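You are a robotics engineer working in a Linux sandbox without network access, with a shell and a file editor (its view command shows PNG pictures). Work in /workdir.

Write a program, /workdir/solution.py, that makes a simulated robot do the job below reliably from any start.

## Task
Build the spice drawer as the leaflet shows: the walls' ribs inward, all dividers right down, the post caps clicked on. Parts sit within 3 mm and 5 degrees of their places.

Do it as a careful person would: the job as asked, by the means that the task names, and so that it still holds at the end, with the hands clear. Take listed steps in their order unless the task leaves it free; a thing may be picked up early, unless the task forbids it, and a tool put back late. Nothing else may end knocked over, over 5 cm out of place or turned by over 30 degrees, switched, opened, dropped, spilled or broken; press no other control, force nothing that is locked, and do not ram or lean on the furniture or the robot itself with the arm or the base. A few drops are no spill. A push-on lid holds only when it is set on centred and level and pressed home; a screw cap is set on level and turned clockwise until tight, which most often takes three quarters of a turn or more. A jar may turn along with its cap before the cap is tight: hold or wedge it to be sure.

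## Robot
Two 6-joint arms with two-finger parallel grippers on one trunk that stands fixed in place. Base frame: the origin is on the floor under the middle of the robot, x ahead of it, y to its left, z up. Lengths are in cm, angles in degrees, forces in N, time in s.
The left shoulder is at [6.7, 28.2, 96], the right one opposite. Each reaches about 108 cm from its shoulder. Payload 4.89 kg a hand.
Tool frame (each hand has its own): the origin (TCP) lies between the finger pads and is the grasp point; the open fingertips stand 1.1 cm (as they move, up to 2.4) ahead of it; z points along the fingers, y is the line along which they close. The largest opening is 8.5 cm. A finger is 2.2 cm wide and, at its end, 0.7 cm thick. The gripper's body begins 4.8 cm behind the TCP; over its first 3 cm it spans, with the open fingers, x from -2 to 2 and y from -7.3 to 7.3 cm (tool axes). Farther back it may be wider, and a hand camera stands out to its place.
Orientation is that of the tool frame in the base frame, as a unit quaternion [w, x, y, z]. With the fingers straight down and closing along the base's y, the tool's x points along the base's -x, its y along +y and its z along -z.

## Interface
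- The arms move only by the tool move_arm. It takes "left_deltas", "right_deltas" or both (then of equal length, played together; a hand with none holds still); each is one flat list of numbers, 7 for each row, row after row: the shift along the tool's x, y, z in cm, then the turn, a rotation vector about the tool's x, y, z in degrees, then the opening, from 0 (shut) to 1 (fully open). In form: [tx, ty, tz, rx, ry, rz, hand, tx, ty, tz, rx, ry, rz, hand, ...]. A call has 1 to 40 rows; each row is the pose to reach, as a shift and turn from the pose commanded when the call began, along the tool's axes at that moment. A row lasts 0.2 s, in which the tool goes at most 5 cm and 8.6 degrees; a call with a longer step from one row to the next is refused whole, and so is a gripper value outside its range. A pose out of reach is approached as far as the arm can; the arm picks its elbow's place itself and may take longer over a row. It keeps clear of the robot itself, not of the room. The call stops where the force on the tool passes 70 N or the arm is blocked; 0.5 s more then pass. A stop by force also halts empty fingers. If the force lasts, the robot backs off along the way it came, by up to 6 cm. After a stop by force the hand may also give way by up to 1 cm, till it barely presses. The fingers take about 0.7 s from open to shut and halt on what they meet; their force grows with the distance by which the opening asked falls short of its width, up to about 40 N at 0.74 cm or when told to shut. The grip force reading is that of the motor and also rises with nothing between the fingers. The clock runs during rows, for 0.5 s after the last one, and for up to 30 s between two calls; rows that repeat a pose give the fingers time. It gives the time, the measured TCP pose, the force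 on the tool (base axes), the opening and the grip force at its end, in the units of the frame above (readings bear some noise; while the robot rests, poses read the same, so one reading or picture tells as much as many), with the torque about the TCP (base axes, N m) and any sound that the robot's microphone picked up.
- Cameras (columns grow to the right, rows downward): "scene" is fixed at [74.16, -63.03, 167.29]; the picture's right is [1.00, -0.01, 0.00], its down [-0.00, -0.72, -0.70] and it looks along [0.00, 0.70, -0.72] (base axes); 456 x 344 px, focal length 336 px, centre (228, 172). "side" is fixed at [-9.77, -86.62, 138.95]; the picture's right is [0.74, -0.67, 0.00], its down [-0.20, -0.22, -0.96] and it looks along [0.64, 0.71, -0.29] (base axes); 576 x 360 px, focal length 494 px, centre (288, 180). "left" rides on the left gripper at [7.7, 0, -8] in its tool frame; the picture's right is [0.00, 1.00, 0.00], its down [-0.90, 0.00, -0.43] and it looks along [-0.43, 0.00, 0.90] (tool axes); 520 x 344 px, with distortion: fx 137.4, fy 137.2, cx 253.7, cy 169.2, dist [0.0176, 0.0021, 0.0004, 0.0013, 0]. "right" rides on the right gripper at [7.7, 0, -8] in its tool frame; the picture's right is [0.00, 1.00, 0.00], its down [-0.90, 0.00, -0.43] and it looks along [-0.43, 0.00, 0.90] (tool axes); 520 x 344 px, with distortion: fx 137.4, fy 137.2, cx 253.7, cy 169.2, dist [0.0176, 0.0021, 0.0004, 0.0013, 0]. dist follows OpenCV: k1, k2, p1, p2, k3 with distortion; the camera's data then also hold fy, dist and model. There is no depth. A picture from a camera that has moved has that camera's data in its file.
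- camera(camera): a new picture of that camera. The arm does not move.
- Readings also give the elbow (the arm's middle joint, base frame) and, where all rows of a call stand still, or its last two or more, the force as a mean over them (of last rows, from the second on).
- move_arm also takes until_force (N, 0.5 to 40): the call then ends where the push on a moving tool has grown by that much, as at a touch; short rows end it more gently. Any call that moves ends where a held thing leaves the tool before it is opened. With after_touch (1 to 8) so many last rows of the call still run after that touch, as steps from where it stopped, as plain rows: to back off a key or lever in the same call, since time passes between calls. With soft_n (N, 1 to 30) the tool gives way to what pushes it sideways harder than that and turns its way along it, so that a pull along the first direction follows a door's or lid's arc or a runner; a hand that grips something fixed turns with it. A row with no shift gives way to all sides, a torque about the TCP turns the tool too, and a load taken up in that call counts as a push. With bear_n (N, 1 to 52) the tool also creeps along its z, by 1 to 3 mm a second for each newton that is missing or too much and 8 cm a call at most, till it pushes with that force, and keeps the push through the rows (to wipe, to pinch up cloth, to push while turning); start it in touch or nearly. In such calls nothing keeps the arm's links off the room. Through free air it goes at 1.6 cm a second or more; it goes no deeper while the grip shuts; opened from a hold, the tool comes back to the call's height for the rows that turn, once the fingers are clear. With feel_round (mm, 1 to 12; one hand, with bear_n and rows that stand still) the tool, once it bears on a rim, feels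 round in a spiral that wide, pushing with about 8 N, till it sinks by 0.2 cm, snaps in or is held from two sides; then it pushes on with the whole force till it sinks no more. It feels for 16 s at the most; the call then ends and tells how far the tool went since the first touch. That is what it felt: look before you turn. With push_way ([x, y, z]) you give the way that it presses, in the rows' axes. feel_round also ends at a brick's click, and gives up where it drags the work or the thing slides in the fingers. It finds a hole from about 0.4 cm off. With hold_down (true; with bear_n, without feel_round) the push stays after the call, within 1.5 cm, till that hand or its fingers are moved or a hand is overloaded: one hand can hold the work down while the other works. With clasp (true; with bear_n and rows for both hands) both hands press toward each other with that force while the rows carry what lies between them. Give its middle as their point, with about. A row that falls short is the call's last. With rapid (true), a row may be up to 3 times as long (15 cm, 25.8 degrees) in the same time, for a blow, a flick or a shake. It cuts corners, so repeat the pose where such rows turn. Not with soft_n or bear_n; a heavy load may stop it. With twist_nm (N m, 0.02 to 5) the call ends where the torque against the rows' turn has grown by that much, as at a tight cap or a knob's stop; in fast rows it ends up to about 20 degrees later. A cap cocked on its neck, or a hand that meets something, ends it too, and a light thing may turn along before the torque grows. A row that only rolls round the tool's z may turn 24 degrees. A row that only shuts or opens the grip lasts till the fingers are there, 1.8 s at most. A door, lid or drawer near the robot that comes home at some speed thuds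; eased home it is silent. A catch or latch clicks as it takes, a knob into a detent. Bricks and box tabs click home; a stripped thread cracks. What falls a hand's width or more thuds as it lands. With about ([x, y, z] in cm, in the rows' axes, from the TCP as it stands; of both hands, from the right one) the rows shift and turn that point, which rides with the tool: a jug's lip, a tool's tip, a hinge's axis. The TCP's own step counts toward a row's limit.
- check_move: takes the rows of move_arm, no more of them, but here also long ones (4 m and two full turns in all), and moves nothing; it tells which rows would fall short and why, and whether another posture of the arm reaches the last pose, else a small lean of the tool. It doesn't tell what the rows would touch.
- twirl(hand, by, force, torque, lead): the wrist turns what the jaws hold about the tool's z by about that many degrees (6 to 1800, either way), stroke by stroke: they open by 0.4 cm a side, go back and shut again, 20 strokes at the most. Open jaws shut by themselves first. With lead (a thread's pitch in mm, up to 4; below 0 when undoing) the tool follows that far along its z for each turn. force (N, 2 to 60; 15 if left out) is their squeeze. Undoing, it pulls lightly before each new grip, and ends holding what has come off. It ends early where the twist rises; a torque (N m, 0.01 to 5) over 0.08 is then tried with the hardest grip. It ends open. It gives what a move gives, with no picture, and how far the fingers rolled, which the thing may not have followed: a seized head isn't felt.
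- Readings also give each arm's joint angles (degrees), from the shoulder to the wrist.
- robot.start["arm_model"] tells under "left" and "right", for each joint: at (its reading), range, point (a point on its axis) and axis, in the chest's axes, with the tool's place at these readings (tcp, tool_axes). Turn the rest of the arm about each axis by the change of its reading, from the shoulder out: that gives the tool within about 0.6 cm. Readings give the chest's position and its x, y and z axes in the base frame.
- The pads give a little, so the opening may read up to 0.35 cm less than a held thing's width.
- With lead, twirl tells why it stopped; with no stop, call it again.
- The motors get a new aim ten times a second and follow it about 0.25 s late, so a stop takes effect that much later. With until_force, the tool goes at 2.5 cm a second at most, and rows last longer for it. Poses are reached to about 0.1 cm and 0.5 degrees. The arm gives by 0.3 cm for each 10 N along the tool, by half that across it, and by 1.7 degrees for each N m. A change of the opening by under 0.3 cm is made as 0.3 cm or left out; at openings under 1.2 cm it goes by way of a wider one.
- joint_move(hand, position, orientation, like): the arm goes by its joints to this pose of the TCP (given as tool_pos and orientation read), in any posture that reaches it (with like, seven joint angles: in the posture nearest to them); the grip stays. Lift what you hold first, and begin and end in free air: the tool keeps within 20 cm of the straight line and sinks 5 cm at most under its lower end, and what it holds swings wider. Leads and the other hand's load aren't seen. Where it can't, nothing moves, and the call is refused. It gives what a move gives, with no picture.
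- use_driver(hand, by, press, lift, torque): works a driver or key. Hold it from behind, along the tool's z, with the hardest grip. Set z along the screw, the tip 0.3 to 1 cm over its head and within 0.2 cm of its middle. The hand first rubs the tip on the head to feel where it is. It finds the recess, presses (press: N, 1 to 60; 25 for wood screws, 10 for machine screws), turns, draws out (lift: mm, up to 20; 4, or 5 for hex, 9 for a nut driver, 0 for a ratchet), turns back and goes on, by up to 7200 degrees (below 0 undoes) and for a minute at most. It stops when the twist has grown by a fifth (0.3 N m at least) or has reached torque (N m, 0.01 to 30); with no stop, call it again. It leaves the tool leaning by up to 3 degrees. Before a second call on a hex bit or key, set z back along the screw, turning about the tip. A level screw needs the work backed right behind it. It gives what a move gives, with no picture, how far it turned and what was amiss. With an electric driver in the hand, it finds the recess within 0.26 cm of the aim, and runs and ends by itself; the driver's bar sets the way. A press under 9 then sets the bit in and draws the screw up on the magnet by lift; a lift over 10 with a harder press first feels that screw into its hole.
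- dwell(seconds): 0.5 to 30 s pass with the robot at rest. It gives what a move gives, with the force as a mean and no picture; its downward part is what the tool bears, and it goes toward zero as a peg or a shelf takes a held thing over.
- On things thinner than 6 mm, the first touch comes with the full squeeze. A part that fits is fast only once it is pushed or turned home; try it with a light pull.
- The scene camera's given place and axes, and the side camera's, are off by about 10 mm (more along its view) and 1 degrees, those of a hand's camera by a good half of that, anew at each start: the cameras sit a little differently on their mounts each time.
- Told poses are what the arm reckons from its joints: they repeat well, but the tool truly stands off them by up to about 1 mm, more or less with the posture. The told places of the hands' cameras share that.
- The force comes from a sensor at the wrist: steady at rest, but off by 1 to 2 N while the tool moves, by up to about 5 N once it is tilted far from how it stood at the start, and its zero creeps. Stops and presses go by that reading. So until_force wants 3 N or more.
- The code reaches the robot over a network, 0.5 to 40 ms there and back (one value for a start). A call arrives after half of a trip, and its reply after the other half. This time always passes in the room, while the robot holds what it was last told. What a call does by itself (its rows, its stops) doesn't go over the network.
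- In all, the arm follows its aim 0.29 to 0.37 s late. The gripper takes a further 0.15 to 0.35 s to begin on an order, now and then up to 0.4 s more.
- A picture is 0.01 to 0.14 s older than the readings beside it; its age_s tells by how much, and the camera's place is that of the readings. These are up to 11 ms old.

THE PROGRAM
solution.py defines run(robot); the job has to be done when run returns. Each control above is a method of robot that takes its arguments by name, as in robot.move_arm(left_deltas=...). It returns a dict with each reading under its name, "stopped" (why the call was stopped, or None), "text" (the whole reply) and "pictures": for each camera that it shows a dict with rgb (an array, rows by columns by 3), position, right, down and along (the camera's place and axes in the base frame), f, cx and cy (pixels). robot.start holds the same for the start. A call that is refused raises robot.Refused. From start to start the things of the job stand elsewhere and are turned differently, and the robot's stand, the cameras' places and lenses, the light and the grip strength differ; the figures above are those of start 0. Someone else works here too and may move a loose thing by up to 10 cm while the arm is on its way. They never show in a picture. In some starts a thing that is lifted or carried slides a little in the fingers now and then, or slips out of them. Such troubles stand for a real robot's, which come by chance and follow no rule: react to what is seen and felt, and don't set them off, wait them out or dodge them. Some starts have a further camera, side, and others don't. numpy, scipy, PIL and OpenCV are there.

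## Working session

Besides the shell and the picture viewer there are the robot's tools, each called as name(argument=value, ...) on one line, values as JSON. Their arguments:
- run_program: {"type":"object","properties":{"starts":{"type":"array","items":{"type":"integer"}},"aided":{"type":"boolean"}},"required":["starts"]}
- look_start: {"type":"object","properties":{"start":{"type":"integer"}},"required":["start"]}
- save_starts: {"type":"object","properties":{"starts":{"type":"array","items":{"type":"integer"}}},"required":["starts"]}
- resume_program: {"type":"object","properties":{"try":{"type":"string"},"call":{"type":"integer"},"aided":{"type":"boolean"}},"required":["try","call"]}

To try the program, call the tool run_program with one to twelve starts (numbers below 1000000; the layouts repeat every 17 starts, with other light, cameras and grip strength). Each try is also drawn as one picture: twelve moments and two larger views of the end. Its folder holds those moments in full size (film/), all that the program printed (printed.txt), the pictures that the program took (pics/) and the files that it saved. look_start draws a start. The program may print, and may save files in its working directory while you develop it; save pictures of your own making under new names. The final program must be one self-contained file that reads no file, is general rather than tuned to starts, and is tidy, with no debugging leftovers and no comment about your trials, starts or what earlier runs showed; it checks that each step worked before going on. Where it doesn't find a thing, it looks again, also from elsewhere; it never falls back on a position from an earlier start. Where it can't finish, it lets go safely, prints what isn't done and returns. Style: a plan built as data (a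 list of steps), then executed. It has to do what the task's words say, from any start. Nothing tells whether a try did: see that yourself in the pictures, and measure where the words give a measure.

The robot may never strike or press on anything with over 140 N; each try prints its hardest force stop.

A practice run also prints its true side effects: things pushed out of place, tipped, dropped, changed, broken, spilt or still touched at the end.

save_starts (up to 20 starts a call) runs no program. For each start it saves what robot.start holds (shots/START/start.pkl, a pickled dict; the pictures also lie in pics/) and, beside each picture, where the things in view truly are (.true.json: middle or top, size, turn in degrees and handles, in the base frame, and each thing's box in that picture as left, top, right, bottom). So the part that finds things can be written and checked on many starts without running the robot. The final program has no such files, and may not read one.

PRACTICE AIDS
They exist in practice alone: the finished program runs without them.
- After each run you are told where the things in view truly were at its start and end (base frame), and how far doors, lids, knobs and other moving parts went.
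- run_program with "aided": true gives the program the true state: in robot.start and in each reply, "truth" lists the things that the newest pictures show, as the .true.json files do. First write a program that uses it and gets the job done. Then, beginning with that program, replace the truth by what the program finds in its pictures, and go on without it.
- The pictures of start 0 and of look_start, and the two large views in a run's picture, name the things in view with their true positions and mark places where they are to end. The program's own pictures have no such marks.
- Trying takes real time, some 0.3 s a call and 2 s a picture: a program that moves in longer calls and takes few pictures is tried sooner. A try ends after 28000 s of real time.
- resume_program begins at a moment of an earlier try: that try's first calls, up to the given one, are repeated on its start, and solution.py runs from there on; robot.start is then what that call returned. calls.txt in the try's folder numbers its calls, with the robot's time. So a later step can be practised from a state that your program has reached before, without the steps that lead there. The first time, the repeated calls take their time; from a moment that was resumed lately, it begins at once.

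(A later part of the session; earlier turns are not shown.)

```bash
cd /workdir; ls; ls src dev; cat build.sh; wc -l src/*
```

```text
__pycache__
build.sh
dev
mont.py
pics
runs
shots
solution.py
src
start0
up.py
v
dev:
both.sh
cam.py
cases.py
geo.py
kin.py
lib0.py
lib1.py
load.py
mock.py
rectify.py
surv.py
t_base.py
t_base2.py
t_cal.py
t_cand.py
t_cap.py
t_cap2.py
t_carry.py
t_dbg.py
t_det.py
t_false.py
t_feat.py
t_hole.py
t_miss.py
t_mock.py
t_mock0.py
t_mock2.py
t_pic.py
t_plan.py
t_plan2.py
t_plan3.py
t_pool.py
t_post.py
t_show.py
t_stock.py
t_sv.py
t_tmp.py
x_drop.py
x_exp.py
x_log.py
x_res.py
x_survey.py

src:
00_head.py
10_geometry.py
20_kit.py
30_arm.py
40_vision.py
50_cell.py
60_looking.py
65_grasping.py
70_handling.py
75_building.py
80_plan.py
#!/bin/bash
# build.sh [dev files...]
cd /workdir; python - "$@" <<'P'
import sys,glob
fs=sorted(glob.glob('src/*.py'))+sys.argv[1:]
open('solution.py','w').write('\n\n\n'.join(open(f).read().strip('\n') for f in fs)+'\n')
P
python -m py_compile solution.py; wc -l solution.py
   28 src/00_head.py
  143 src/10_geometry.py
  126 src/20_kit.py
  184 src/30_arm.py
  342 src/40_vision.py
  125 src/50_cell.py
  314 src/60_looking.py
   95 src/65_grasping.py
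  314 src/70_handling.py
  256 src/75_building.py
   30 src/80_plan.py
 1957 total
```

```bash
cd /workdir; cat src/00_head.py src/10_geometry.py src/20_kit.py
```

```text
"""Builds the spice drawer with two arms and their hand cameras.

Every solid is a set of boxes; the same boxes serve to keep clear of things, to tell what
hides what, and to give the edges that are fitted to the pictures. Lengths are in cm, angles
in degrees, forces in N. The plan is a list of steps at the end of the file.
"""
import copy
import re

import cv2
import numpy as np
from scipy import sparse
from scipy.optimize import linear_sum_assignment
from scipy.sparse.csgraph import shortest_path
from scipy.spatial.transform import Rotation
from scipy.special import expit


class Trouble(Exception):
    """A step did not work out."""


class Lost(Trouble):
    """A part is not where it was thought to be."""


class NoWay(Trouble):
    """An arm cannot get to a pose."""
# ---------------------------------------------------------------------------------- geometry
# Poses are 4 x 4 matrices, single or stacked. A box is the matrix that maps the cube from
# -1 to 1 onto it.

NOTHING = np.zeros((0, 4, 4))


def grid(*values):
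    """All combinations of the values, as one array for each argument."""
    return np.array(np.meshgrid(*values), float).reshape(len(values), -1)


def vector(x=0.0, y=0.0, z=0.0):
    return np.stack(np.broadcast_arrays(x, y, z), -1).astype(float)


def length(vectors):
    return np.linalg.norm(vectors, axis=-1)


def unit(vectors):
    return vectors / np.maximum(length(vectors), 1e-12)[..., None]


def dot(a, b):
    return (a * b).sum(-1)


def frame(x_axis, y_axis, z_axis, origin):
    top = np.stack(np.broadcast_arrays(x_axis, y_axis, z_axis, origin), -1)
    return np.concatenate([top, np.broadcast_to([0.0, 0, 0, 1], (*top.shape[:-2], 1, 4))], -2)


def from_twist(twist):
    """The pose for a shift and a rotation vector."""
    twist = np.asarray(twist, float)
    axes = Rotation.from_rotvec(twist[..., 3:].reshape(-1, 3), degrees=True).as_matrix()
    axes = axes.reshape(*twist.shape[:-1], 3, 3)
    return frame(axes[..., 0], axes[..., 1], axes[..., 2], twist[..., :3])


def to_twist(poses):
    turns = Rotation.from_matrix(poses[..., :3, :3].reshape(-1, 3, 3)).as_rotvec(degrees=True)
    return np.concatenate([spot(poses), turns.reshape(spot(poses).shape)], -1)


def shift(x=0.0, y=0.0, z=0.0):
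    return frame(*np.eye(3), vector(x, y, z))


def turn(x=0.0, y=0.0, z=0.0):
    turns = vector(x, y, z)
    return from_twist(np.concatenate([0 * turns, turns], -1))


def spot(poses):
    return poses[..., :3, 3]


def between(a, b):
    """Pose b in the axes of pose a."""
    return np.linalg.inv(a) @ b


def carry(pose, points):
    return points @ pose[:3, :3].T + spot(pose)


def chain(*stacks):
    """All products that take one pose from each stack."""
    out = np.eye(4)[None]
    for stack in stacks:
        out = (out[:, None] @ np.reshape(stack, (-1, 4, 4))).reshape(-1, 4, 4)
    return out


def box(x, y, z):
    """A box from three spans, each a pair of limits or a half width."""
    low, high = np.array([(-s, s) if np.isscalar(s) else s for s in (x, y, z)], float).T
    return frame(*np.diag(abs(high - low) / 2), (low + high) / 2)


def swollen(boxes, by):
    out = np.array(boxes)
    out[..., :3, :3] *= 1 + by / np.linalg.norm(out[..., :3, :3], axis=-2, keepdims=True)
    return out


def lowest(boxes):
    """The height of the lowest corner of each set of boxes."""
    return (boxes[..., 2, 3] - abs(boxes[..., 2, :3]).sum(-1)).min(-1)


def inside(points, boxes):
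    out = np.zeros(len(points), bool)
    for one in boxes:
        out |= (abs(carry(np.linalg.inv(one), points)) < 1).all(1)
    return out


def near_edges(points, boxes, distance):
    """Which points lie within about that distance of an edge of a box."""
    to_cube = np.linalg.inv(boxes)
    halves = np.linalg.norm(boxes[:, :3, :3], axis=1)[..., None]
    outside = (abs(to_cube[:, :3, :3] @ points.T + spot(to_cube)[..., None]) - 1) * halves
    return ((outside < distance).all(1) & ((outside > -distance).sum(1) > 1)).any(0)


def first_hits(eye, points, boxes):
    """At what share of the way from the eye to each point a box is met; 1 where none is."""
    to_cube = np.linalg.inv(boxes).astype(np.float32)
    start = (to_cube[:, :3, :3] @ eye + spot(to_cube)).astype(np.float32)[..., None]
    rate = 1 / (to_cube[:, :3, :3] @ (points - eye).T.astype(np.float32) + 1e-9)
    enter, leave = (-start * rate - abs(rate)).max(1), (-start * rate + abs(rate)).min(1)
    return np.where((enter < leave) & (enter > 0), enter, 1).min(0, initial=1)


def screened(eye, points, boxes):
    """Which points a box hides from the eye."""
    return first_hits(eye, points, swollen(boxes, -0.04)) < 1


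def separation(a, b):
    """For pairs of boxes, the widest gap along any separating axis; negative in overlap."""
    u, v = a[:, :3, :3].swapaxes(1, 2), b[:, :3, :3].swapaxes(1, 2)
    sides = np.concatenate([u, v], 1)
    crossed = np.cross(u[:, :, None], v[:, None]).reshape(-1, 9, 3) + 1e-9
    axes = unit(np.concatenate([sides, crossed], 1))
    spans = abs(axes @ sides.swapaxes(1, 2)).sum(-1)
    return (abs(dot(axes, (spot(b) - spot(a))[:, None])) - spans).max(-1)


def clearance(moving, fixed, enough=2.5):
    """For each set of moving boxes, its distance from the fixed ones, up to enough."""
    out = np.full(len(moving), float(enough))
    for first in range(0, len(moving), 300):
        some, near = moving[first:first + 300], True
        for k in range(3):
            extents = abs(some[..., k, :3]).sum(-1)[..., None] + abs(fixed[:, k, :3]).sum(-1)
            near = near & (abs(some[..., k, 3, None] - fixed[:, k, 3]) < extents + enough)
        sets, movers, others = np.nonzero(near)
        np.minimum.at(out, first + sets, separation(some[sets, movers], fixed[others]))
    return out
# --------------------------------------------------------------------------------------- kit
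# A part's z points up as it is built in, and the fingers close along its y. Its origin is the
# middle of the face that it rests on; the base's origin is the middle of its top.

def creases(solids, cuts):
    """Points on the edges of the solids less the cuts, each with the edge's direction."""
    found = []
    for one in [*solids, *cuts]:
        for k in range(3):
            along, u, v = np.roll(one[:3, :3].T, -k, 0)
            count = round(4 * length(along) ** 0.5)
            line = spot(one) + np.outer((2 * np.arange(count) + 1) / count - 1, along)
            corners = [(i, j) for i in (-1, 1) for j in (-1, 1)]
            points = np.concatenate([line + i * u + j * v for i, j in corners])
            around = [points + 0.02 * (i * unit(u) + j * unit(v)) for i, j in corners]
            filled = sum(inside(p, solids) & ~inside(p, cuts) for p in around)
            found += [[*p, *unit(along)] for p in points[filled % 2 == 1]]
    return np.array(found)


def rim(radius, height, count):
    hoop = turn(z=np.arange(count) * 360 / count) @ shift(x=radius, z=height)
    return np.hstack([spot(hoop), hoop[:, :3, 1]])


def placed(edges, pose):
    return carry(pose, edges[:, :3]), edges[:, 3:] @ pose[:3, :3].T


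class Kind:
    """The shape of a part. Spins leave it as it is; flips leave it nearly so. Contrast tells how
    well its edges show in pictures."""

    def __init__(self, name, solids, cuts=(), spins=2, edges=None, wooden=False, contrast=1):
        self.name, self.wooden, self.contrast = name, wooden, contrast
        self.solids = np.array(solids)
        self.length, self.width, self.height = 2 * np.diag(self.solids[0])[:3]
        self.top = (self.solids[:, 2, 3] + self.solids[:, 2, 2]).max()
        self.edges = creases(self.solids, cuts) if edges is None else edges
        self.plate = self.width < 1
        self.outline = creases(self.solids[:1], ()) if self.plate else self.edges
        self.spins = turn(z=np.arange(spins) * 360 / spins)
        self.flips = chain(turn(z=[0, 180] if spins == 1 else 0),
                           [np.eye(4), shift(z=self.height) @ turn(y=180)])

    def joined(self, other, pose):
        """This shape with another one set on it."""
        edges = np.vstack([self.edges, np.hstack(placed(other.edges, pose))])
        return Kind(self.name, [*self.solids, *(pose @ other.solids)], edges=edges)


def wall(name, span, slots):
    ribs = [box((x + s * 0.35, x + s * 0.75), (0.4, 1.1), (0, 5)) for x in slots for s in (-1, 1)]
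    return Kind(name, [box(span / 2, 0.4, (0, 7)), *ribs], spins=1)


def divider(name, span, slots, heights):
    cuts = [box((x - 0.35, x + 0.35), 0.3, heights) for x in slots]
    return Kind(name, [box(span / 2, 0.3, (0, 5))], cuts, wooden=True)


CORNERS = [(12, 15), (12, -15), (-12, 15), (-12, -15)]
ROWS = (0, 5.8, -5.8)
COLUMNS = (2.92, -2.92, 8.76, -8.76)
QUARTERS = turn(z=np.arange(4) * 90)

BASE = Kind("base", [box(13.8, 16.8, (-1.6, 0))],
            [shift(x, y) @ box(0.675, 0.675, (-1.6, 0)) for x, y in CORNERS])
BASE.edges = BASE.edges[BASE.edges[:, 2] > -0.01]
POST = Kind("post",
            [box(1.4, 1.4, (0, 7)), box(0.625, 0.625, (-1.2, 0)), box(0.37, 0.37, (7, 7.9))],
            QUARTERS @ box((0.6, 1.4), 0.45, (0, 7)), spins=4, contrast=0.8)
CAP = Kind("cap", turn(z=np.arange(4) * 45) @ box(1.25, 0.52, (0, 1.2)), spins=24,
           edges=np.vstack([rim(1.36, 0.06, 24), rim(1.33, 1.15, 24)]))
CAP.length, CAP.width, CAP.top = 2.8, 2.8, 1.3
LONG_WALL = wall("long wall", 28.6, COLUMNS)
SHORT_WALL = wall("short wall", 22.6, ROWS)
LONG_DIVIDER = divider("long divider", 29.0, COLUMNS, (2.5, 5))
CROSS_DIVIDER = divider("cross divider", 23.0, ROWS, (0, 2.5))
WALLS = (LONG_WALL, SHORT_WALL)
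DIVIDERS = (LONG_DIVIDER, CROSS_DIVIDER)

# The places of the parts on the base; a wall's ribs are on its +y side.
HOMES = {
    POST: [shift(x, y) for x, y in CORNERS],
    LONG_WALL: [shift(x=-12) @ turn(z=-90), shift(x=12) @ turn(z=90)],
    SHORT_WALL: [shift(y=15) @ turn(z=180), shift(y=-15)],
    CAP: [shift(x, y, 7) for x, y in CORNERS],
    LONG_DIVIDER: [shift(x=x) @ turn(z=90) for x in ROWS],
    CROSS_DIVIDER: [shift(y=y) for y in COLUMNS],
}

# The work place, measured from the base as it is laid out.
WORKTOP = 91.0
FURNITURE = np.array([
    box((-20.3, 43), (-200, 46.5), (-90, -1.6)),         # counter
    box((43, 60), 200, (-90, 150)),                      # wall
    box((10, 43), (-200, 50), (49.5, 130)),              # wall cabinet
    box((5.5, 10), (-200, 50), (52.5, 130)),             # its handles
    box((-20, 43), (-200, -50), (-1.6, 4)),              # the neighbouring kit
    box((21, 43), (-200, -45), (-1.6, 25)),              # its leaflet
    shift(22.6, 0, -1.6) @ turn(y=31.3) @ box((-0.1, 6), 22, (0, 31.5)),    # the leaflet
])
STANDS = np.array([
    box((-15.2, -11.5), (22.5, 33), (-1.6, 0)),          # post holders
    box((-15.2, -11.5), (-33, -22.5), (-1.6, 0)),
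    box((0.3, 2.1), (19.6, 38), (-1.6, 0.6)),            # the rails of the racks
    box((11.9, 13.7), (19.6, 38), (-1.6, 0.6)),
    box((-2.6, -0.8), (-41.6, -19.6), (-1.6, 0.6)),
    box((14.8, 16.6), (-41.6, -19.6), (-1.6, 0.6)),
])


class Thing:
    """Something whose pose is found from pictures: a part, or a camera on its mount."""

    def __init__(self, kind, pose):
        self.kind, self.pose = kind, pose

    @property
    def boxes(self):
        return self.pose @ self.kind.solids

    @property
    def middle(self):
        return spot(self.pose @ shift(z=self.kind.height / 2))
```

```bash
cd /workdir; cat src/60_looking.py
```

```text
# ----------------------------------------------------------------------------------- looking
# How far a pose may be off, along and about the thing's own axes.

FLAT_DOUBT = (0.4, 0.4, 0.02, 0.02, 0.02, 1)
HELD_DOUBT = (0.4, 0.1, 0.4, 0.7, 3, 0.7)
HOME_DOUBT = (0.2, 0.1, 0.4, 1, 1.5, 1)
MOUNT_DOUBT = (0.7,) * 6
SWAY_DOUBT = (0.08, 0.08, 0.05, 0.08, 0.08, 0.08)
SEEN = 0.3
BARS = (0.46, 0.44, 0.44, 0.4, 0.36, 0.33, SEEN)
BASE_ATTITUDES = shift(z=WORKTOP + 1.6) @ turn(z=np.arange(-30, 31, 5))

# Tool places of the survey on either side of the base: x, y, turn and forward tilt.
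STATIONS = [(-8, 10, 0, 0), (-8, 26, 0, 0), (-8, 42, 0, 0), (2, 41, 0, 5), (2, 27, 0, 5),
            (8, 32, 0, 25), (4, 7, 0, 25), (-7, 7, 70, 0), (-7, 18, 150, 0), (-9, 35, 150, 0)]


def stands(part):
    """Whether a part stands straight on the worktop, on the base or in a rack."""
    return abs(part.pose[2, 2]) > 0.98 and lowest(part.boxes) < WORKTOP + 1.9


def loose_doubt(part):
    if part.kind is POST:
        return 0.5, 0.5, 0.5, 6, 6, 10
    if part.kind is CAP:
        return (0.5, 0.5, 0.002, 0.01, 0.01, 0.01) if stands(part) else (0.5, 0.5, 0.5, 8, 8, 0.01)
    return (0.8, 0.4, 0.15, 4, 0.5, 1) if stands(part) else (0.8, 0.5, 0.5, 5, 2, 2)


def flips(part):
    """The ways round that a part may be; one that stands is not upside down."""
    return part.kind.flips[::1 + stands(part)]


def slides(kind):
    """Shifts of a part along itself, at which many of its edges would still fit."""
    return shift(x=1.46 * np.r_[-4:0, 1:5] if kind.plate else [-0.6, 0.6])


def attitudes(kind, fallen):
    """The ways a part may stand or lie, in families that are sought one by one."""
    def resting(levels, yaws, tips):
        poses = chain(turn(z=yaws), tips, shift(z=-kind.height / 2))
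        poses = shift(z=WORKTOP - lowest(poses[:, None] @ kind.solids)) @ poses
        return chain(shift(z=levels), poses)

    if kind is CAP and not fallen:
        return [resting([0, 1.6], 0, np.eye(4))]
    if kind is CAP:
        return [resting([2.5, 8.9], 0, np.eye(4)),
                resting([0, 1.6], np.arange(0, 180, 15), turn(y=90)),
                resting([0, 1.6], np.arange(0, 360, 20), turn(y=[35, 60]))]
    if kind is POST and fallen:
        return [resting([2.5, 5.6, 7.6], np.arange(0, 180, 9), turn(y=90)),
                resting([0, 1.6, 4.5], np.arange(0, 360, 12), turn(y=[45, 60, 75]))]
    if kind is POST:
        rolls = turn(z=[0, 22, 45, 67])
        return [resting([0, 0.4, 1.6], np.arange(0, 90, 15), np.eye(4)),
                resting([0], np.arange(0, 360, 12), chain(turn(y=28), rolls)),
                resting([0, 0.7], np.arange(0, 360, 10), turn(y=[70, 80])),
                resting([0, 0.8, 1.6], np.arange(0, 180, 9), turn(y=90))]
    if not fallen:
        return [resting([0.6], np.arange(-2.1, 2.2, 0.7), np.eye(4))]
    return [resting([0, 1.6], np.arange(0, 180, 2), np.eye(4)),
            resting([0, 1.6], np.arange(0, 180, 2), turn(x=90))]


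def nearest(views, part, count=8):
    """The views that see the part's middle from closest by."""
    views = [view for view in views if view.shows(part.middle[None], 0 * UP, NOTHING)[0]] or views
    return sorted(views, key=lambda view: length(spot(view.pose) - part.middle))[:count]


class Scene(Cell):
    """Finds the parts and keeps track of them."""

    def __init__(self, robot):
        super().__init__(robot)
        self.built, self.sought = [], None

    def shoot(self, arm):
        picture = self.robot.camera(camera=arm.name)["pictures"][arm.name]
        arm.view = View(picture, arm, np.concatenate([one.boxes() for one in self.arms]))
        return arm.view

    def tour(self, arm, poses):
        """Takes a picture from each of the tool poses that the arm can get to."""
        views = []
        for pose in poses:
            if self.room(arm, pose[None], alone=True)[0] > 1:
                self.travel(arm, pose)
                views.append(self.shoot(arm))
        return views

    def survey(self, stray=0):
        views = []
        for arm in self.arms:
            x, y, yaw, tilt = (STATIONS + stray * self.random.uniform(
                (-4, -4, -25, 0), (2, 4, 25, 15), (len(STATIONS), 4))).T
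            stations = shift(x, y * arm.side, 15) @ turn(z=-yaw * arm.side) @ turn(y=-tilt) @ DOWN
            arm.grip(WIDEST)
            views += self.tour(arm, self.layout @ stations)
            self.park(arm)
        return views

    def find_base(self):
        for y in (36, 22):
            views = [view for arm in self.arms for view in
                     self.tour(arm, [shift(54, y * arm.side, WORKTOP + 26) @ turn(y=-25) @ DOWN])]
            field = EdgeField(views, (40, -60), (120, 60), pitch=0.5, blur=2.5)
            poses = field.candidates(BASE, BASE_ATTITUDES, count=5, spacing=3)
            marks = []
            for pose in poses:
                base = Thing(BASE, pose)
                for view in views:
                    view.mount = Thing(None, np.eye(4))
                refine({base: (2, 2, 0.01, 0.01, 0.01, 3), **{v.mount: MOUNT_DOUBT for v in views}},
                       views, NOTHING, (6, 4, 3, 2, 1.5))
                marks.append((quality(base, views, NOTHING), base))
            mark, base = max(marks, key=lambda pair: pair[0])
            if mark > 0.42:
                return base
        raise Trouble("the base is not to be seen")

    def calibrate(self, views):
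        """Finds how each camera sits on its hand, and brings both arms' readings to agree."""
        seen = []
        for arm in self.arms:
            own = [view for view in views if view.mount is arm.mount]
            fits = []
            for reaches in ((16, 12, 10, 8, 6, 4), (10, 8, 6, 6, 4, 4), (6, 5, 4)):
                base, arm.mount.pose = Thing(BASE, self.base.pose), np.eye(4)
                refine({base: (2, 2, 0.04, 0.01, 0.01, 3), arm.mount: MOUNT_DOUBT}, own, NOTHING,
                       (*reaches, 3, 2, 1.5, 1.5))
                fits.append((quality(base, own, NOTHING), base.pose, arm.mount.pose))
            mark, pose, arm.mount.pose = max(fits, key=lambda fit: fit[0])
            if mark < 0.45:
                raise Trouble(f"the {arm.name} camera does not show the base well")
            seen.append(pose)
        self.base.pose = seen[0] @ from_twist(to_twist(between(*seen)) / 2)
        for arm, pose in zip(self.arms, seen):
            change = self.base.pose @ np.linalg.inv(pose)
            arm.bias, arm.aim = change @ arm.bias, change @ arm.aim
            for view in views:
                if view.mount is arm.mount:
                    view.told = change @ view.told

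    def get_bearings(self):
        """Finds the base, calibrates the cameras on it and finds all the parts."""
        base = self.find_base()
        self.base, self.layout = base, base.pose
        self.fixed = self.layout @ np.array([box((-22, 25), 200, (-2, 8.5)), *FURNITURE])
        views = self.survey()
        self.calibrate(views)
        self.layout = base.pose
        self.fixed = self.layout @ np.concatenate([FURNITURE, STANDS])
        self.parts = []
        self.take_stock(views)
        if self.missing():
            self.take_stock(self.survey(stray=1))

    def shape(self, without=None):
        """The base with what is built on it."""
        shape = BASE
        for kind, number in self.built:
            if (kind, number) != without:
                shape = shape.joined(kind, HOMES[kind][number])
        return shape

    def find_frame(self, views):
        """Fits the base to new views, and seeks it farther off if it has been moved."""
        others, middle = self.solids([self.base]), spot(self.base.pose)[:2]
        fits = [Thing(self.base.kind, self.base.pose)]
        marks = [settle(fits[0], FLAT_DOUBT, views, others, 3)]
        if marks[0] < SEEN:
            field = EdgeField(views, middle - 14, middle + 14, pitch=0.5, blur=2.5)
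            for pose in field.candidates(self.base.kind, BASE_ATTITUDES, count=4, spacing=2):
                fits.append(Thing(self.base.kind, pose))
                marks.append(settle(fits[-1], np.multiply(FLAT_DOUBT, 2), views, self.fixed, 3))
        if max(marks) < 0.8 * SEEN:
            raise Lost("the base is not to be seen")
        self.base.pose = fits[np.argmax(marks)].pose

    def missing(self):
        kinds = [kind for kind, homes in HOMES.items() for _ in homes]
        for kind in [part.kind for part in self.parts] + [kind for kind, _ in self.built]:
            kinds.remove(kind)
        return kinds

    def take_stock(self, views):
        """Checks the known parts in the views of a survey and seeks the missing ones."""
        for part in list(self.parts):
            near, others = nearest(views, part), self.solids([part])
            if reconsider(part, loose_doubt(part), near, others, 2, slides(part.kind)) < SEEN:
                self.parts.remove(part)
        middle = spot(self.layout)[:2]
        for kinds in (WALLS + DIVIDERS, [CAP], [POST]):
            if set(kinds) & set(self.missing()):
                known = self.solids()[len(self.fixed):]
                self.detect(EdgeField(views, middle - (26, 58), middle + (24, 52), known=known),
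                            kinds)

    def guesses(self, field, kinds, fallen):
        """Families of likely poses for the missing ones of these kinds, each best first."""
        kinds = [kind for kind in kinds if kind in self.missing()]
        families = [(kind, field.candidates(kind, poses, 400))
                    for kind in kinds for poses in attitudes(kind, fallen)]
        if fallen and kinds and kinds[0].plate:
            lines = field.lines(120)
            points = spot(chain(lines, shift(x=np.linspace(-4, 4, 5))))
            new = lines[inside(points, swollen(self.solids(), 0.3)).reshape(-1, 5).sum(1) < 3]
            families += [(kind, field.plates(kind, new[k:32:2])) for kind in kinds for k in (0, 1)]
        return [(kind, poses[right_colour(kind, poses, field.views)]) for kind, poses in families]

    def possible(self, kind, poses):
        """At which of the poses a missing part of this kind has room, and something to rest on."""
        things = self.solids()[len(self.fixed):]
        known = np.concatenate([self.layout @ FURNITURE, things])
        supports = np.concatenate([self.layout @ FURNITURE[:1], self.layout @ STANDS, things])
        boxes = poses[:, None] @ kind.solids
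        cores = boxes[:, :1] @ box(0.85 if kind.plate else 1, 1, 1)
        return ((clearance(cores, known) > min(-0.5, -0.35 * kind.width))
                & (clearance(shift(z=-1) @ boxes, supports, 0.1) < 0)
                & (lowest(cores) > WORKTOP - 0.5)
                & (spot(between(self.layout, cores))[:, 0, 0] < 22.3) & (kind in self.missing()))

    def rank(self, part, views, bar):
        """How much speaks for a guess; nothing if too few of its edges are confirmed and new."""
        others = self.solids()
        mark = novelty(part, views, others)
        if mark < bar or not right_colour(part.kind, part.pose[None], views, others)[0]:
            return 0
        return (mark + agreement(part, part.kind.edges, views, others)) * part.kind.length ** 0.5

    def detect(self, field, kinds):
        """Takes on the best fitting guesses for missing parts, one by one. While none fits well
        enough, the search grows wider and the bar lower."""
        families, pool, misses = self.guesses(field, kinds, False), [], 0
        while misses < len(BARS) and any(kind in self.missing() for kind in kinds):
            for k, (kind, poses) in enumerate(families):
                poses = poses[self.possible(kind, poses)]
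                families[k] = kind, poses[4:]
                for pose in poses[:4]:
                    part = Thing(kind, pose)
                    settle(part, loose_doubt(part), nearest(field.views, part, 6), self.solids(),
                           1, flips(part))
                    pool.append(part)
            pool = [part for part in pool if self.possible(part.kind, part.pose[None])[0]]
            ranks = [self.rank(part, nearest(field.views, part), BARS[misses]) for part in pool]
            if any(ranks):
                part = pool.pop(np.argmax(ranks))
                near, others = nearest(field.views, part), self.solids()
                if misses > 1:
                    reconsider(part, loose_doubt(part), near, others, 1, slides(part.kind))
                settle(part, loose_doubt(part), near, others, 6, flips(part))
                self.parts.append(part)
            else:
                misses += 1
                if misses == 2:
                    families += self.guesses(field, kinds, True)

    def insight(self, view, thing, solids):
        """What a view would tell about a thing's pose, as an information matrix."""
        edges = thing.kind.edges[::len(thing.kind.edges) // 120 + 1]
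        points, directions = placed(edges, thing.pose)
        seen = view.shows(points, directions, solids)
        rates = view.slant(points[seen], directions[seen])[3]
        levers = leverage(thing.pose, points[seen],
                          rates * np.minimum(1, 10 / (length(rates)[:, None] + 1e-9)))
        return levers.T @ levers

    def look(self, arm, things, count, views=(), avoid=()):
        """Takes pictures of the things from places that tell most about the first of them."""
        views, solids = list(views), self.solids()
        known = [sum((self.insight(view, thing, solids) for view in views),
                     np.diag([4.0, 4, 4, 0.1, 0.1, 0.1])) for thing in things]
        poses = self.vantages(arm, things[0], avoid)
        gains = []
        for pose, boxes in zip(poses, arm.sweep(poses, arm.opening)):
            view = copy.copy(arm.view)
            view.told, view.arms = pose @ CAMERA, np.concatenate([boxes, self.other(arm).boxes()])
            gains.append([self.insight(view, thing, solids) for thing in things])
        count += len(views)
        for _ in range(min(count + 2, len(poses))):
            if len(views) == count:
                break
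            worth = np.linalg.slogdet(np.array(known) + gains)[1] @ (1, 0.3)[:len(things)]
            angles = arm.posture(poses)[0] - arm.posture(arm.aim)[0]
            best = np.argmax(worth - 0.8 * length(angles))
            try:
                self.travel(arm, poses[best], counts=(0, 30))
                views.append(self.shoot(arm))
                known = np.array(known) + gains[best]
            except NoWay:
                pass
            poses, gains = np.delete(poses, best, 0), np.delete(gains, best, 0)
        if not views:
            raise NoWay(f"the {arm.name} camera cannot get a view of a {things[0].kind.name}")
        return views

    def vantages(self, arm, thing, avoid):
        """Free tool poses from which the hand's camera has the thing before it."""
        heading, tilt, yaw, across, above, distance = self.random.uniform(
            (-130, 0, -160, -0.7, -0.6, 0), (130, 60, 160, 0.7, 0.05, 1), (1500, 6)).T
        distance = 12 + 0.15 * thing.kind.length + 25 * distance ** 2
        poses = turn(z=heading) @ turn(y=-tilt) @ turn(z=yaw - heading) @ DOWN
        sight = shift(*(unit(vector(across, above, 1)) * distance[:, None]).T)
        poses = shift(*(thing.middle - spot(poses @ CAMERA @ sight)).T) @ poses
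        poses = poses[arm.posture(poses)[1]]
        poses = poses[self.room(arm, poses, alone=True) > 2]
        if len(avoid):
            poses = poses[clearance(arm.sweep(poses, arm.opening), avoid, 5) > 4.5]
        return poses[:90]
```

```bash
cd /workdir; cat src/75_building.py src/80_plan.py
```

```text
# ---------------------------------------------------------------------------------- building

# How far a home may truly lie from where it is seen: along the part, across it, and askew,
# which is across at its +x end and the opposite way at its -x end.
OFFSETS = np.vstack([(0, 0, 0), np.random.default_rng(0).normal(0, (0.14, 0.08, 0.05), (500, 3))])

# The heights at which the ends of a plate have just passed the tops of the posts, walls and
# ribs, and those at which a caught end would show at the latest.
ENTERED = (6.5, 4.5)
STAGES = (6.5, 5.5, 4.5, 3.5)

# How a part may stand proud of its home.
RAISED = np.concatenate([shift(z=[0.8, 1.6, 2.5]), shift(z=0.8) @ turn(y=[-4, 4])])


def chances(end):
    """For each offset tried and each true one, the chance that an end of a part goes in;
    end 0 stands for both."""
    if end == 0:
        return chances(1) * chances(-1)
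    along, across, askew = np.moveaxis(OFFSETS[:, None] - OFFSETS, -1, 0)
    return expit((0.12 - end * along) / 0.03) * expit((0.09 - abs(across + end * askew)) / 0.02)


class Builder(Handler):
    """Puts the drawer together."""

    def __init__(self, robot):
        super().__init__(robot)
        self.due = []

    def assign(self, kind, numbers):
        """The loose part and the home that are easiest to pair, with a view to the others.
        Parts that lie on the base or on top of something go first."""
        parts = [part for part in self.parts if part.kind is kind]
        if not parts:
            raise Lost(f"a {kind.name} is missing")
        taking = np.array([self.costs(part, part.pose) for part in parts]) + GRASPS[kind].flaws
        setting = np.array([self.costs(parts[0], self.base.pose @ HOMES[kind][number])
                            for number in numbers])
        costs = np.minimum((taking[:, None] + setting).min((2, 3)),
                           np.minimum(taking.min((1, 2)), 20)[:, None] + 2 * AWKWARD)
        costs[[self.in_the_way(part) for part in parts]] -= 100
        i, j = min(zip(*linear_sum_assignment(costs)), key=costs.__getitem__)
        return parts[i], numbers[j]

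    def in_the_way(self, part):
        below = shift(z=-np.arange(0.6, 10))[:, None] @ part.boxes
        others = [other.boxes for other in (self.base, *self.parts) if other is not part]
        return clearance(below, np.concatenate(others)).min() < -0.3

    def lower(self, arm, tool, height):
        """Lowers the held part from a height over a tool pose. Returns None once it is down,
        else the height at which it was blocked and the end that caught, if that is felt."""
        arm.glide(arm.line(shift(z=height) @ tool, 0.1))
        free = arm.pitch
        for stage in [stage for stage in STAGES if stage < height and arm.held.kind.plate]:
            left = arm.feel(shift(z=stage) @ tool, 8)
            if arm.reply["stopped"]:
                return stage + left, 0
            if abs(arm.pitch - free) > 0.35:
                return stage + 0.5 if stage in ENTERED else np.inf, np.sign(free - arm.pitch)
        left = arm.feel(shift(z=-0.3) @ tool, 8) - 0.3
        return (left, 0) if left > 0.35 else None

    def insert(self, arm, home):
        """Lowers the held part into its home; where it is blocked, tries the likeliest offsets."""
        kind = arm.held.kind
        for _ in range(3):
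            place, rise = self.hover(arm, home)
            height, offset, belief = rise - 0.5, 0, np.ones(len(OFFSETS))
            for _ in range(8):
                along, across, askew = OFFSETS[offset]
                jog = shift(along, across) @ turn(z=np.degrees(2 * askew / max(kind.length, 6)))
                tool = self.tool_at(arm, place @ jog)
                block = self.lower(arm, tool, height)
                if block is None:
                    return place
                height, end = block[0] + 0.5, block[1]
                if height > rise:
                    break
                arm.feel(shift(z=height) @ tool, 15)
                belief *= 1 - chances(end)[offset]
                offset = np.argmax(chances(0) @ belief)
            arm.feel(shift(z=rise) @ tool, 15)
        raise Trouble(f"a {kind.name} does not go in")

    def tamp(self, part, home):
        """Presses on the top of a part with shut fingers, and checks that it is right down."""
        kind = part.kind
        for x in (-0.25 * kind.length, 0.25 * kind.length) if kind.plate else (0,):
            crown = shift(x, 0, kind.top)
            tools, solids = shift(z=0.6) @ part.pose @ crown @ TAMPS, self.solids()
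            costs = np.array([awkwardness(arm, tools, 0, solids, 3) + 6 * (1 + tools[:, 2, 2])
                              for arm in self.arms])
            if np.isinf(costs.min()):
                raise Trouble(f"no hand can press on a {kind.name}")
            arm, best = np.unravel_index(costs.argmin(), costs.shape)
            arm, level = self.arms[arm], (self.base.pose @ home @ crown @ TAMPS[best])[2, 3]
            arm.grip(0)
            self.travel(arm, shift(z=3) @ tools[best])
            arm.feel(shift(z=level - tools[best][2, 3] - 0.5) @ tools[best], 4)
            height = arm.press(55 if kind is CAP else 20)[2, 3] - level
            arm.glide(arm.line(shift(z=3) @ tools[best], 0.3))
            if not -0.5 < height < 0.25:
                raise Trouble(f"a {kind.name} does not go right down")

    def astray(self, part, place):
        """How far a part's edges are from their place at the most, sideways and upward."""
        points = part.kind.edges[:, :3]
        offsets = carry(part.pose, points) - carry(self.base.pose @ place, points)
        return length(offsets[:, :2]).max(), offsets[:, 2].max()

    def confirm(self, arm, part, place):
        """Looks whether a part that was let go is in its place, and presses it down if need be."""
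        other = self.other(arm)
        views = self.look(other, [part, self.base], 1, [self.shoot(arm), self.shoot(other)])
        mark = self.measure(part, HOME_DOUBT, views, RAISED)
        aside, above = self.astray(part, place)
        if mark < SEEN / 2 or aside > 0.8:
            raise Lost(f"a {part.kind.name} is not in its place")
        if above > 0.25 or part.kind is CAP:
            self.tamp(part, place)

    def install(self, kind, numbers):
        """Builds in a part of this kind at each of these homes."""
        self.due += [(kind, number) for number in numbers if (kind, number) not in self.due]
        self.catch_up()

    def catch_up(self):
        """Fills the homes that are due and empty, the earliest first."""
        while todo := [home for home in self.due if home not in self.built]:
            kind = todo[0][0]
            part, number = self.assign(kind, [n for other, n in todo if other is kind])
            self.clear_home(part, HOMES[kind][number])
            arm = self.fetch(part, HOMES[kind][number])
            clicks = arm.clicks
            place = self.insert(arm, HOMES[kind][number])
            arm.press(35 if kind is CAP else 8)
            self.let_go(arm)
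            part.pose, self.sought = self.base.pose @ place, None
            if kind is not CAP or arm.clicks == clicks:
                self.confirm(arm, part, place)
            self.parts.remove(part)
            self.built.append((kind, number))
            self.base.kind = self.shape()

    def clear_home(self, part, home):
        """Moves other loose parts out of the home that this one is to go to."""
        way = shift(z=np.arange(0.5, 9, 2))[:, None] @ self.base.pose @ home @ part.kind.solids
        for other in list(self.parts):
            if other is not part and clearance(way, other.boxes).min() < 0.3:
                self.move_aside(other)

    def stage_caps(self):
        """Puts the caps that lie behind or before the base onto it."""
        for cap in [part for part in self.parts if part.kind is CAP]:
            x, y, _ = spot(between(self.base.pose, cap.pose))
            if abs(x) > 14 and abs(y) < 21:
                spots = shift(x=-5, y=np.sign(y) * np.array([5, -5, 0]))
                boxes = (shift(z=3) @ self.base.pose @ spots)[:, None] @ swollen(CAP.solids, 1)
                rest = spots[np.argmax(clearance(boxes, self.solids([self.base]), 3))]
                self.leave(self.fetch(cap, rest), rest)

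    def slide(self, distance):
        """Moves the frame by its near wall till it is that much nearer than it was laid out."""
        goal = self.layout @ shift(x=-min(distance, max(self.layout[0, 3] - 71.5, 0)))
        grasps, wall = GRASPS[LONG_WALL], HOMES[LONG_WALL][0]
        costs = np.array([sum(grasps.costs(arm, pose @ wall, self.solids([self.base]))[0]
                              for pose in (self.base.pose, goal)) for arm in self.arms])
        costs += 5 * grasps.flaws
        arm, grasp = np.unravel_index(costs.argmin(), costs.shape)
        arm, handle = self.arms[arm], wall @ grasps.tools[grasp]
        arm.grip(grasps.opening)
        self.travel(arm, self.base.pose @ handle @ shift(z=-APPROACH))
        self.find_frame([self.shoot(arm)])
        self.make_way(arm, (goal @ handle)[None])
        self.clasp(arm, self.base.pose @ handle, LONG_WALL.width)
        arm.feel(goal @ handle, 25, 0.1)
        motion = arm.pose @ np.linalg.inv(self.base.pose @ handle)
        for part in self.parts:
            if inside(spot(shift(z=-1) @ part.pose)[None], self.base.boxes[:1])[0]:
                part.pose = motion @ part.pose
        self.base.pose = self.base.pose @ from_twist(
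            to_twist(between(self.base.pose, motion @ self.base.pose)) * (1, 1, 0, 0, 0, 1))
        self.let_go(arm)
        self.find_frame([self.shoot(arm)])
        if length(spot(self.base.pose) - spot(goal)) > 0.8:
            raise Trouble("the frame did not follow the hand")

    def review(self, views):
        """Checks the built parts in the views of a survey. One that is out of place counts as
        loose again. Returns the homes in which no part is seen."""
        unseen = []
        for kind, number in list(self.built):
            home = HOMES[kind][number]
            part = Thing(kind, self.base.pose @ home)
            self.base.kind = self.shape(without=(kind, number))
            mark = reconsider(part, HOME_DOUBT, nearest(views, part), self.solids(), 2, RAISED)
            aside, above = self.astray(part, home)
            if mark < 0.6 * SEEN:
                unseen.append((kind, number))
            elif aside > 0.5 or above > 0.35:
                self.parts.append(part)
            else:
                continue
            self.built.remove((kind, number))
        self.base.kind = self.shape()
        return unseen

    def look_round(self, stray):
        """Surveys the work place and brings what is known of every part up to date. A part that
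        sits loosely in its home is pressed down."""
        views = self.survey(stray)
        self.find_frame(nearest(views, self.base))
        unseen = self.review(views)
        self.take_stock(views)
        for kind, number in [home for home in self.due if home not in self.built]:
            places = HOMES[kind][number] @ kind.spins
            sitting = [(part, place) for part in self.parts if part.kind is kind for place in places
                       if np.less(self.astray(part, place), (0.5, 1.2)).all()]
            if sitting:
                self.tamp(*sitting[0])
                self.parts.remove(sitting[0][0])
            if sitting or ((kind, number) in unseen and kind in self.missing()):
                self.built.append((kind, number))
                self.base.kind = self.shape()

    def check(self):
        """Looks the whole drawer over and mends what is amiss."""
        for stray in (0, 1, 1):
            self.free_hands()
            self.look_round(stray)
            if len(self.built) == len(self.due):
                return
            self.catch_up()
        raise Trouble("the parts do not stay in their places")

    def recover(self, stray):
        """Frees the hands and looks round afresh."""
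        if self.sought in self.parts and not any(arm.held for arm in self.arms):
            self.parts.remove(self.sought)
        self.free_hands()
        if self.parts or self.built:
            self.look_round(stray)

    def attempt(self, action, *details, tries=10):
        """Carries out a step of the plan; after trouble, recovers and goes on with it."""
        for number in range(tries):
            try:
                if number:
                    self.recover(stray=number > 1)
                return action(self, *details)
            except Trouble:
                if number == tries - 1:
                    raise
# -------------------------------------------------------------------------------------- plan

PLAN = [
    ("find the base and the parts", Builder.get_bearings),
    ("fetch the caps from behind the base", Builder.stage_caps),
    ("set in the four posts", Builder.install, POST, [0, 1, 2, 3]),
    ("slide in the near long wall", Builder.install, LONG_WALL, [0]),
    ("draw the frame within reach", Builder.slide, 10),
    ("slide in the far long wall", Builder.install, LONG_WALL, [1]),
    ("slide in the short walls", Builder.install, SHORT_WALL, [0, 1]),
    ("push the frame back", Builder.slide, 3.5),
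    ("click on the four caps", Builder.install, CAP, [0, 1, 2, 3]),
    ("slide in the long dividers", Builder.install, LONG_DIVIDER, [0, 1, 2]),
    ("slide in the cross dividers", Builder.install, CROSS_DIVIDER, [0, 1, 2, 3]),
    ("look the drawer over", Builder.check),
]


def run(robot):
    builder = Builder(robot)
    for number, (_, action, *details) in enumerate(PLAN):
        try:
            builder.attempt(action, *details)
        except Trouble as trouble:
            print(f"Stopped, as {trouble}. Not done:", "; ".join(step[0] for step in PLAN[number:]))
            break
    try:
        builder.free_hands()
    except Trouble as trouble:
        print(f"The hands are not clear, as {trouble}.")
```

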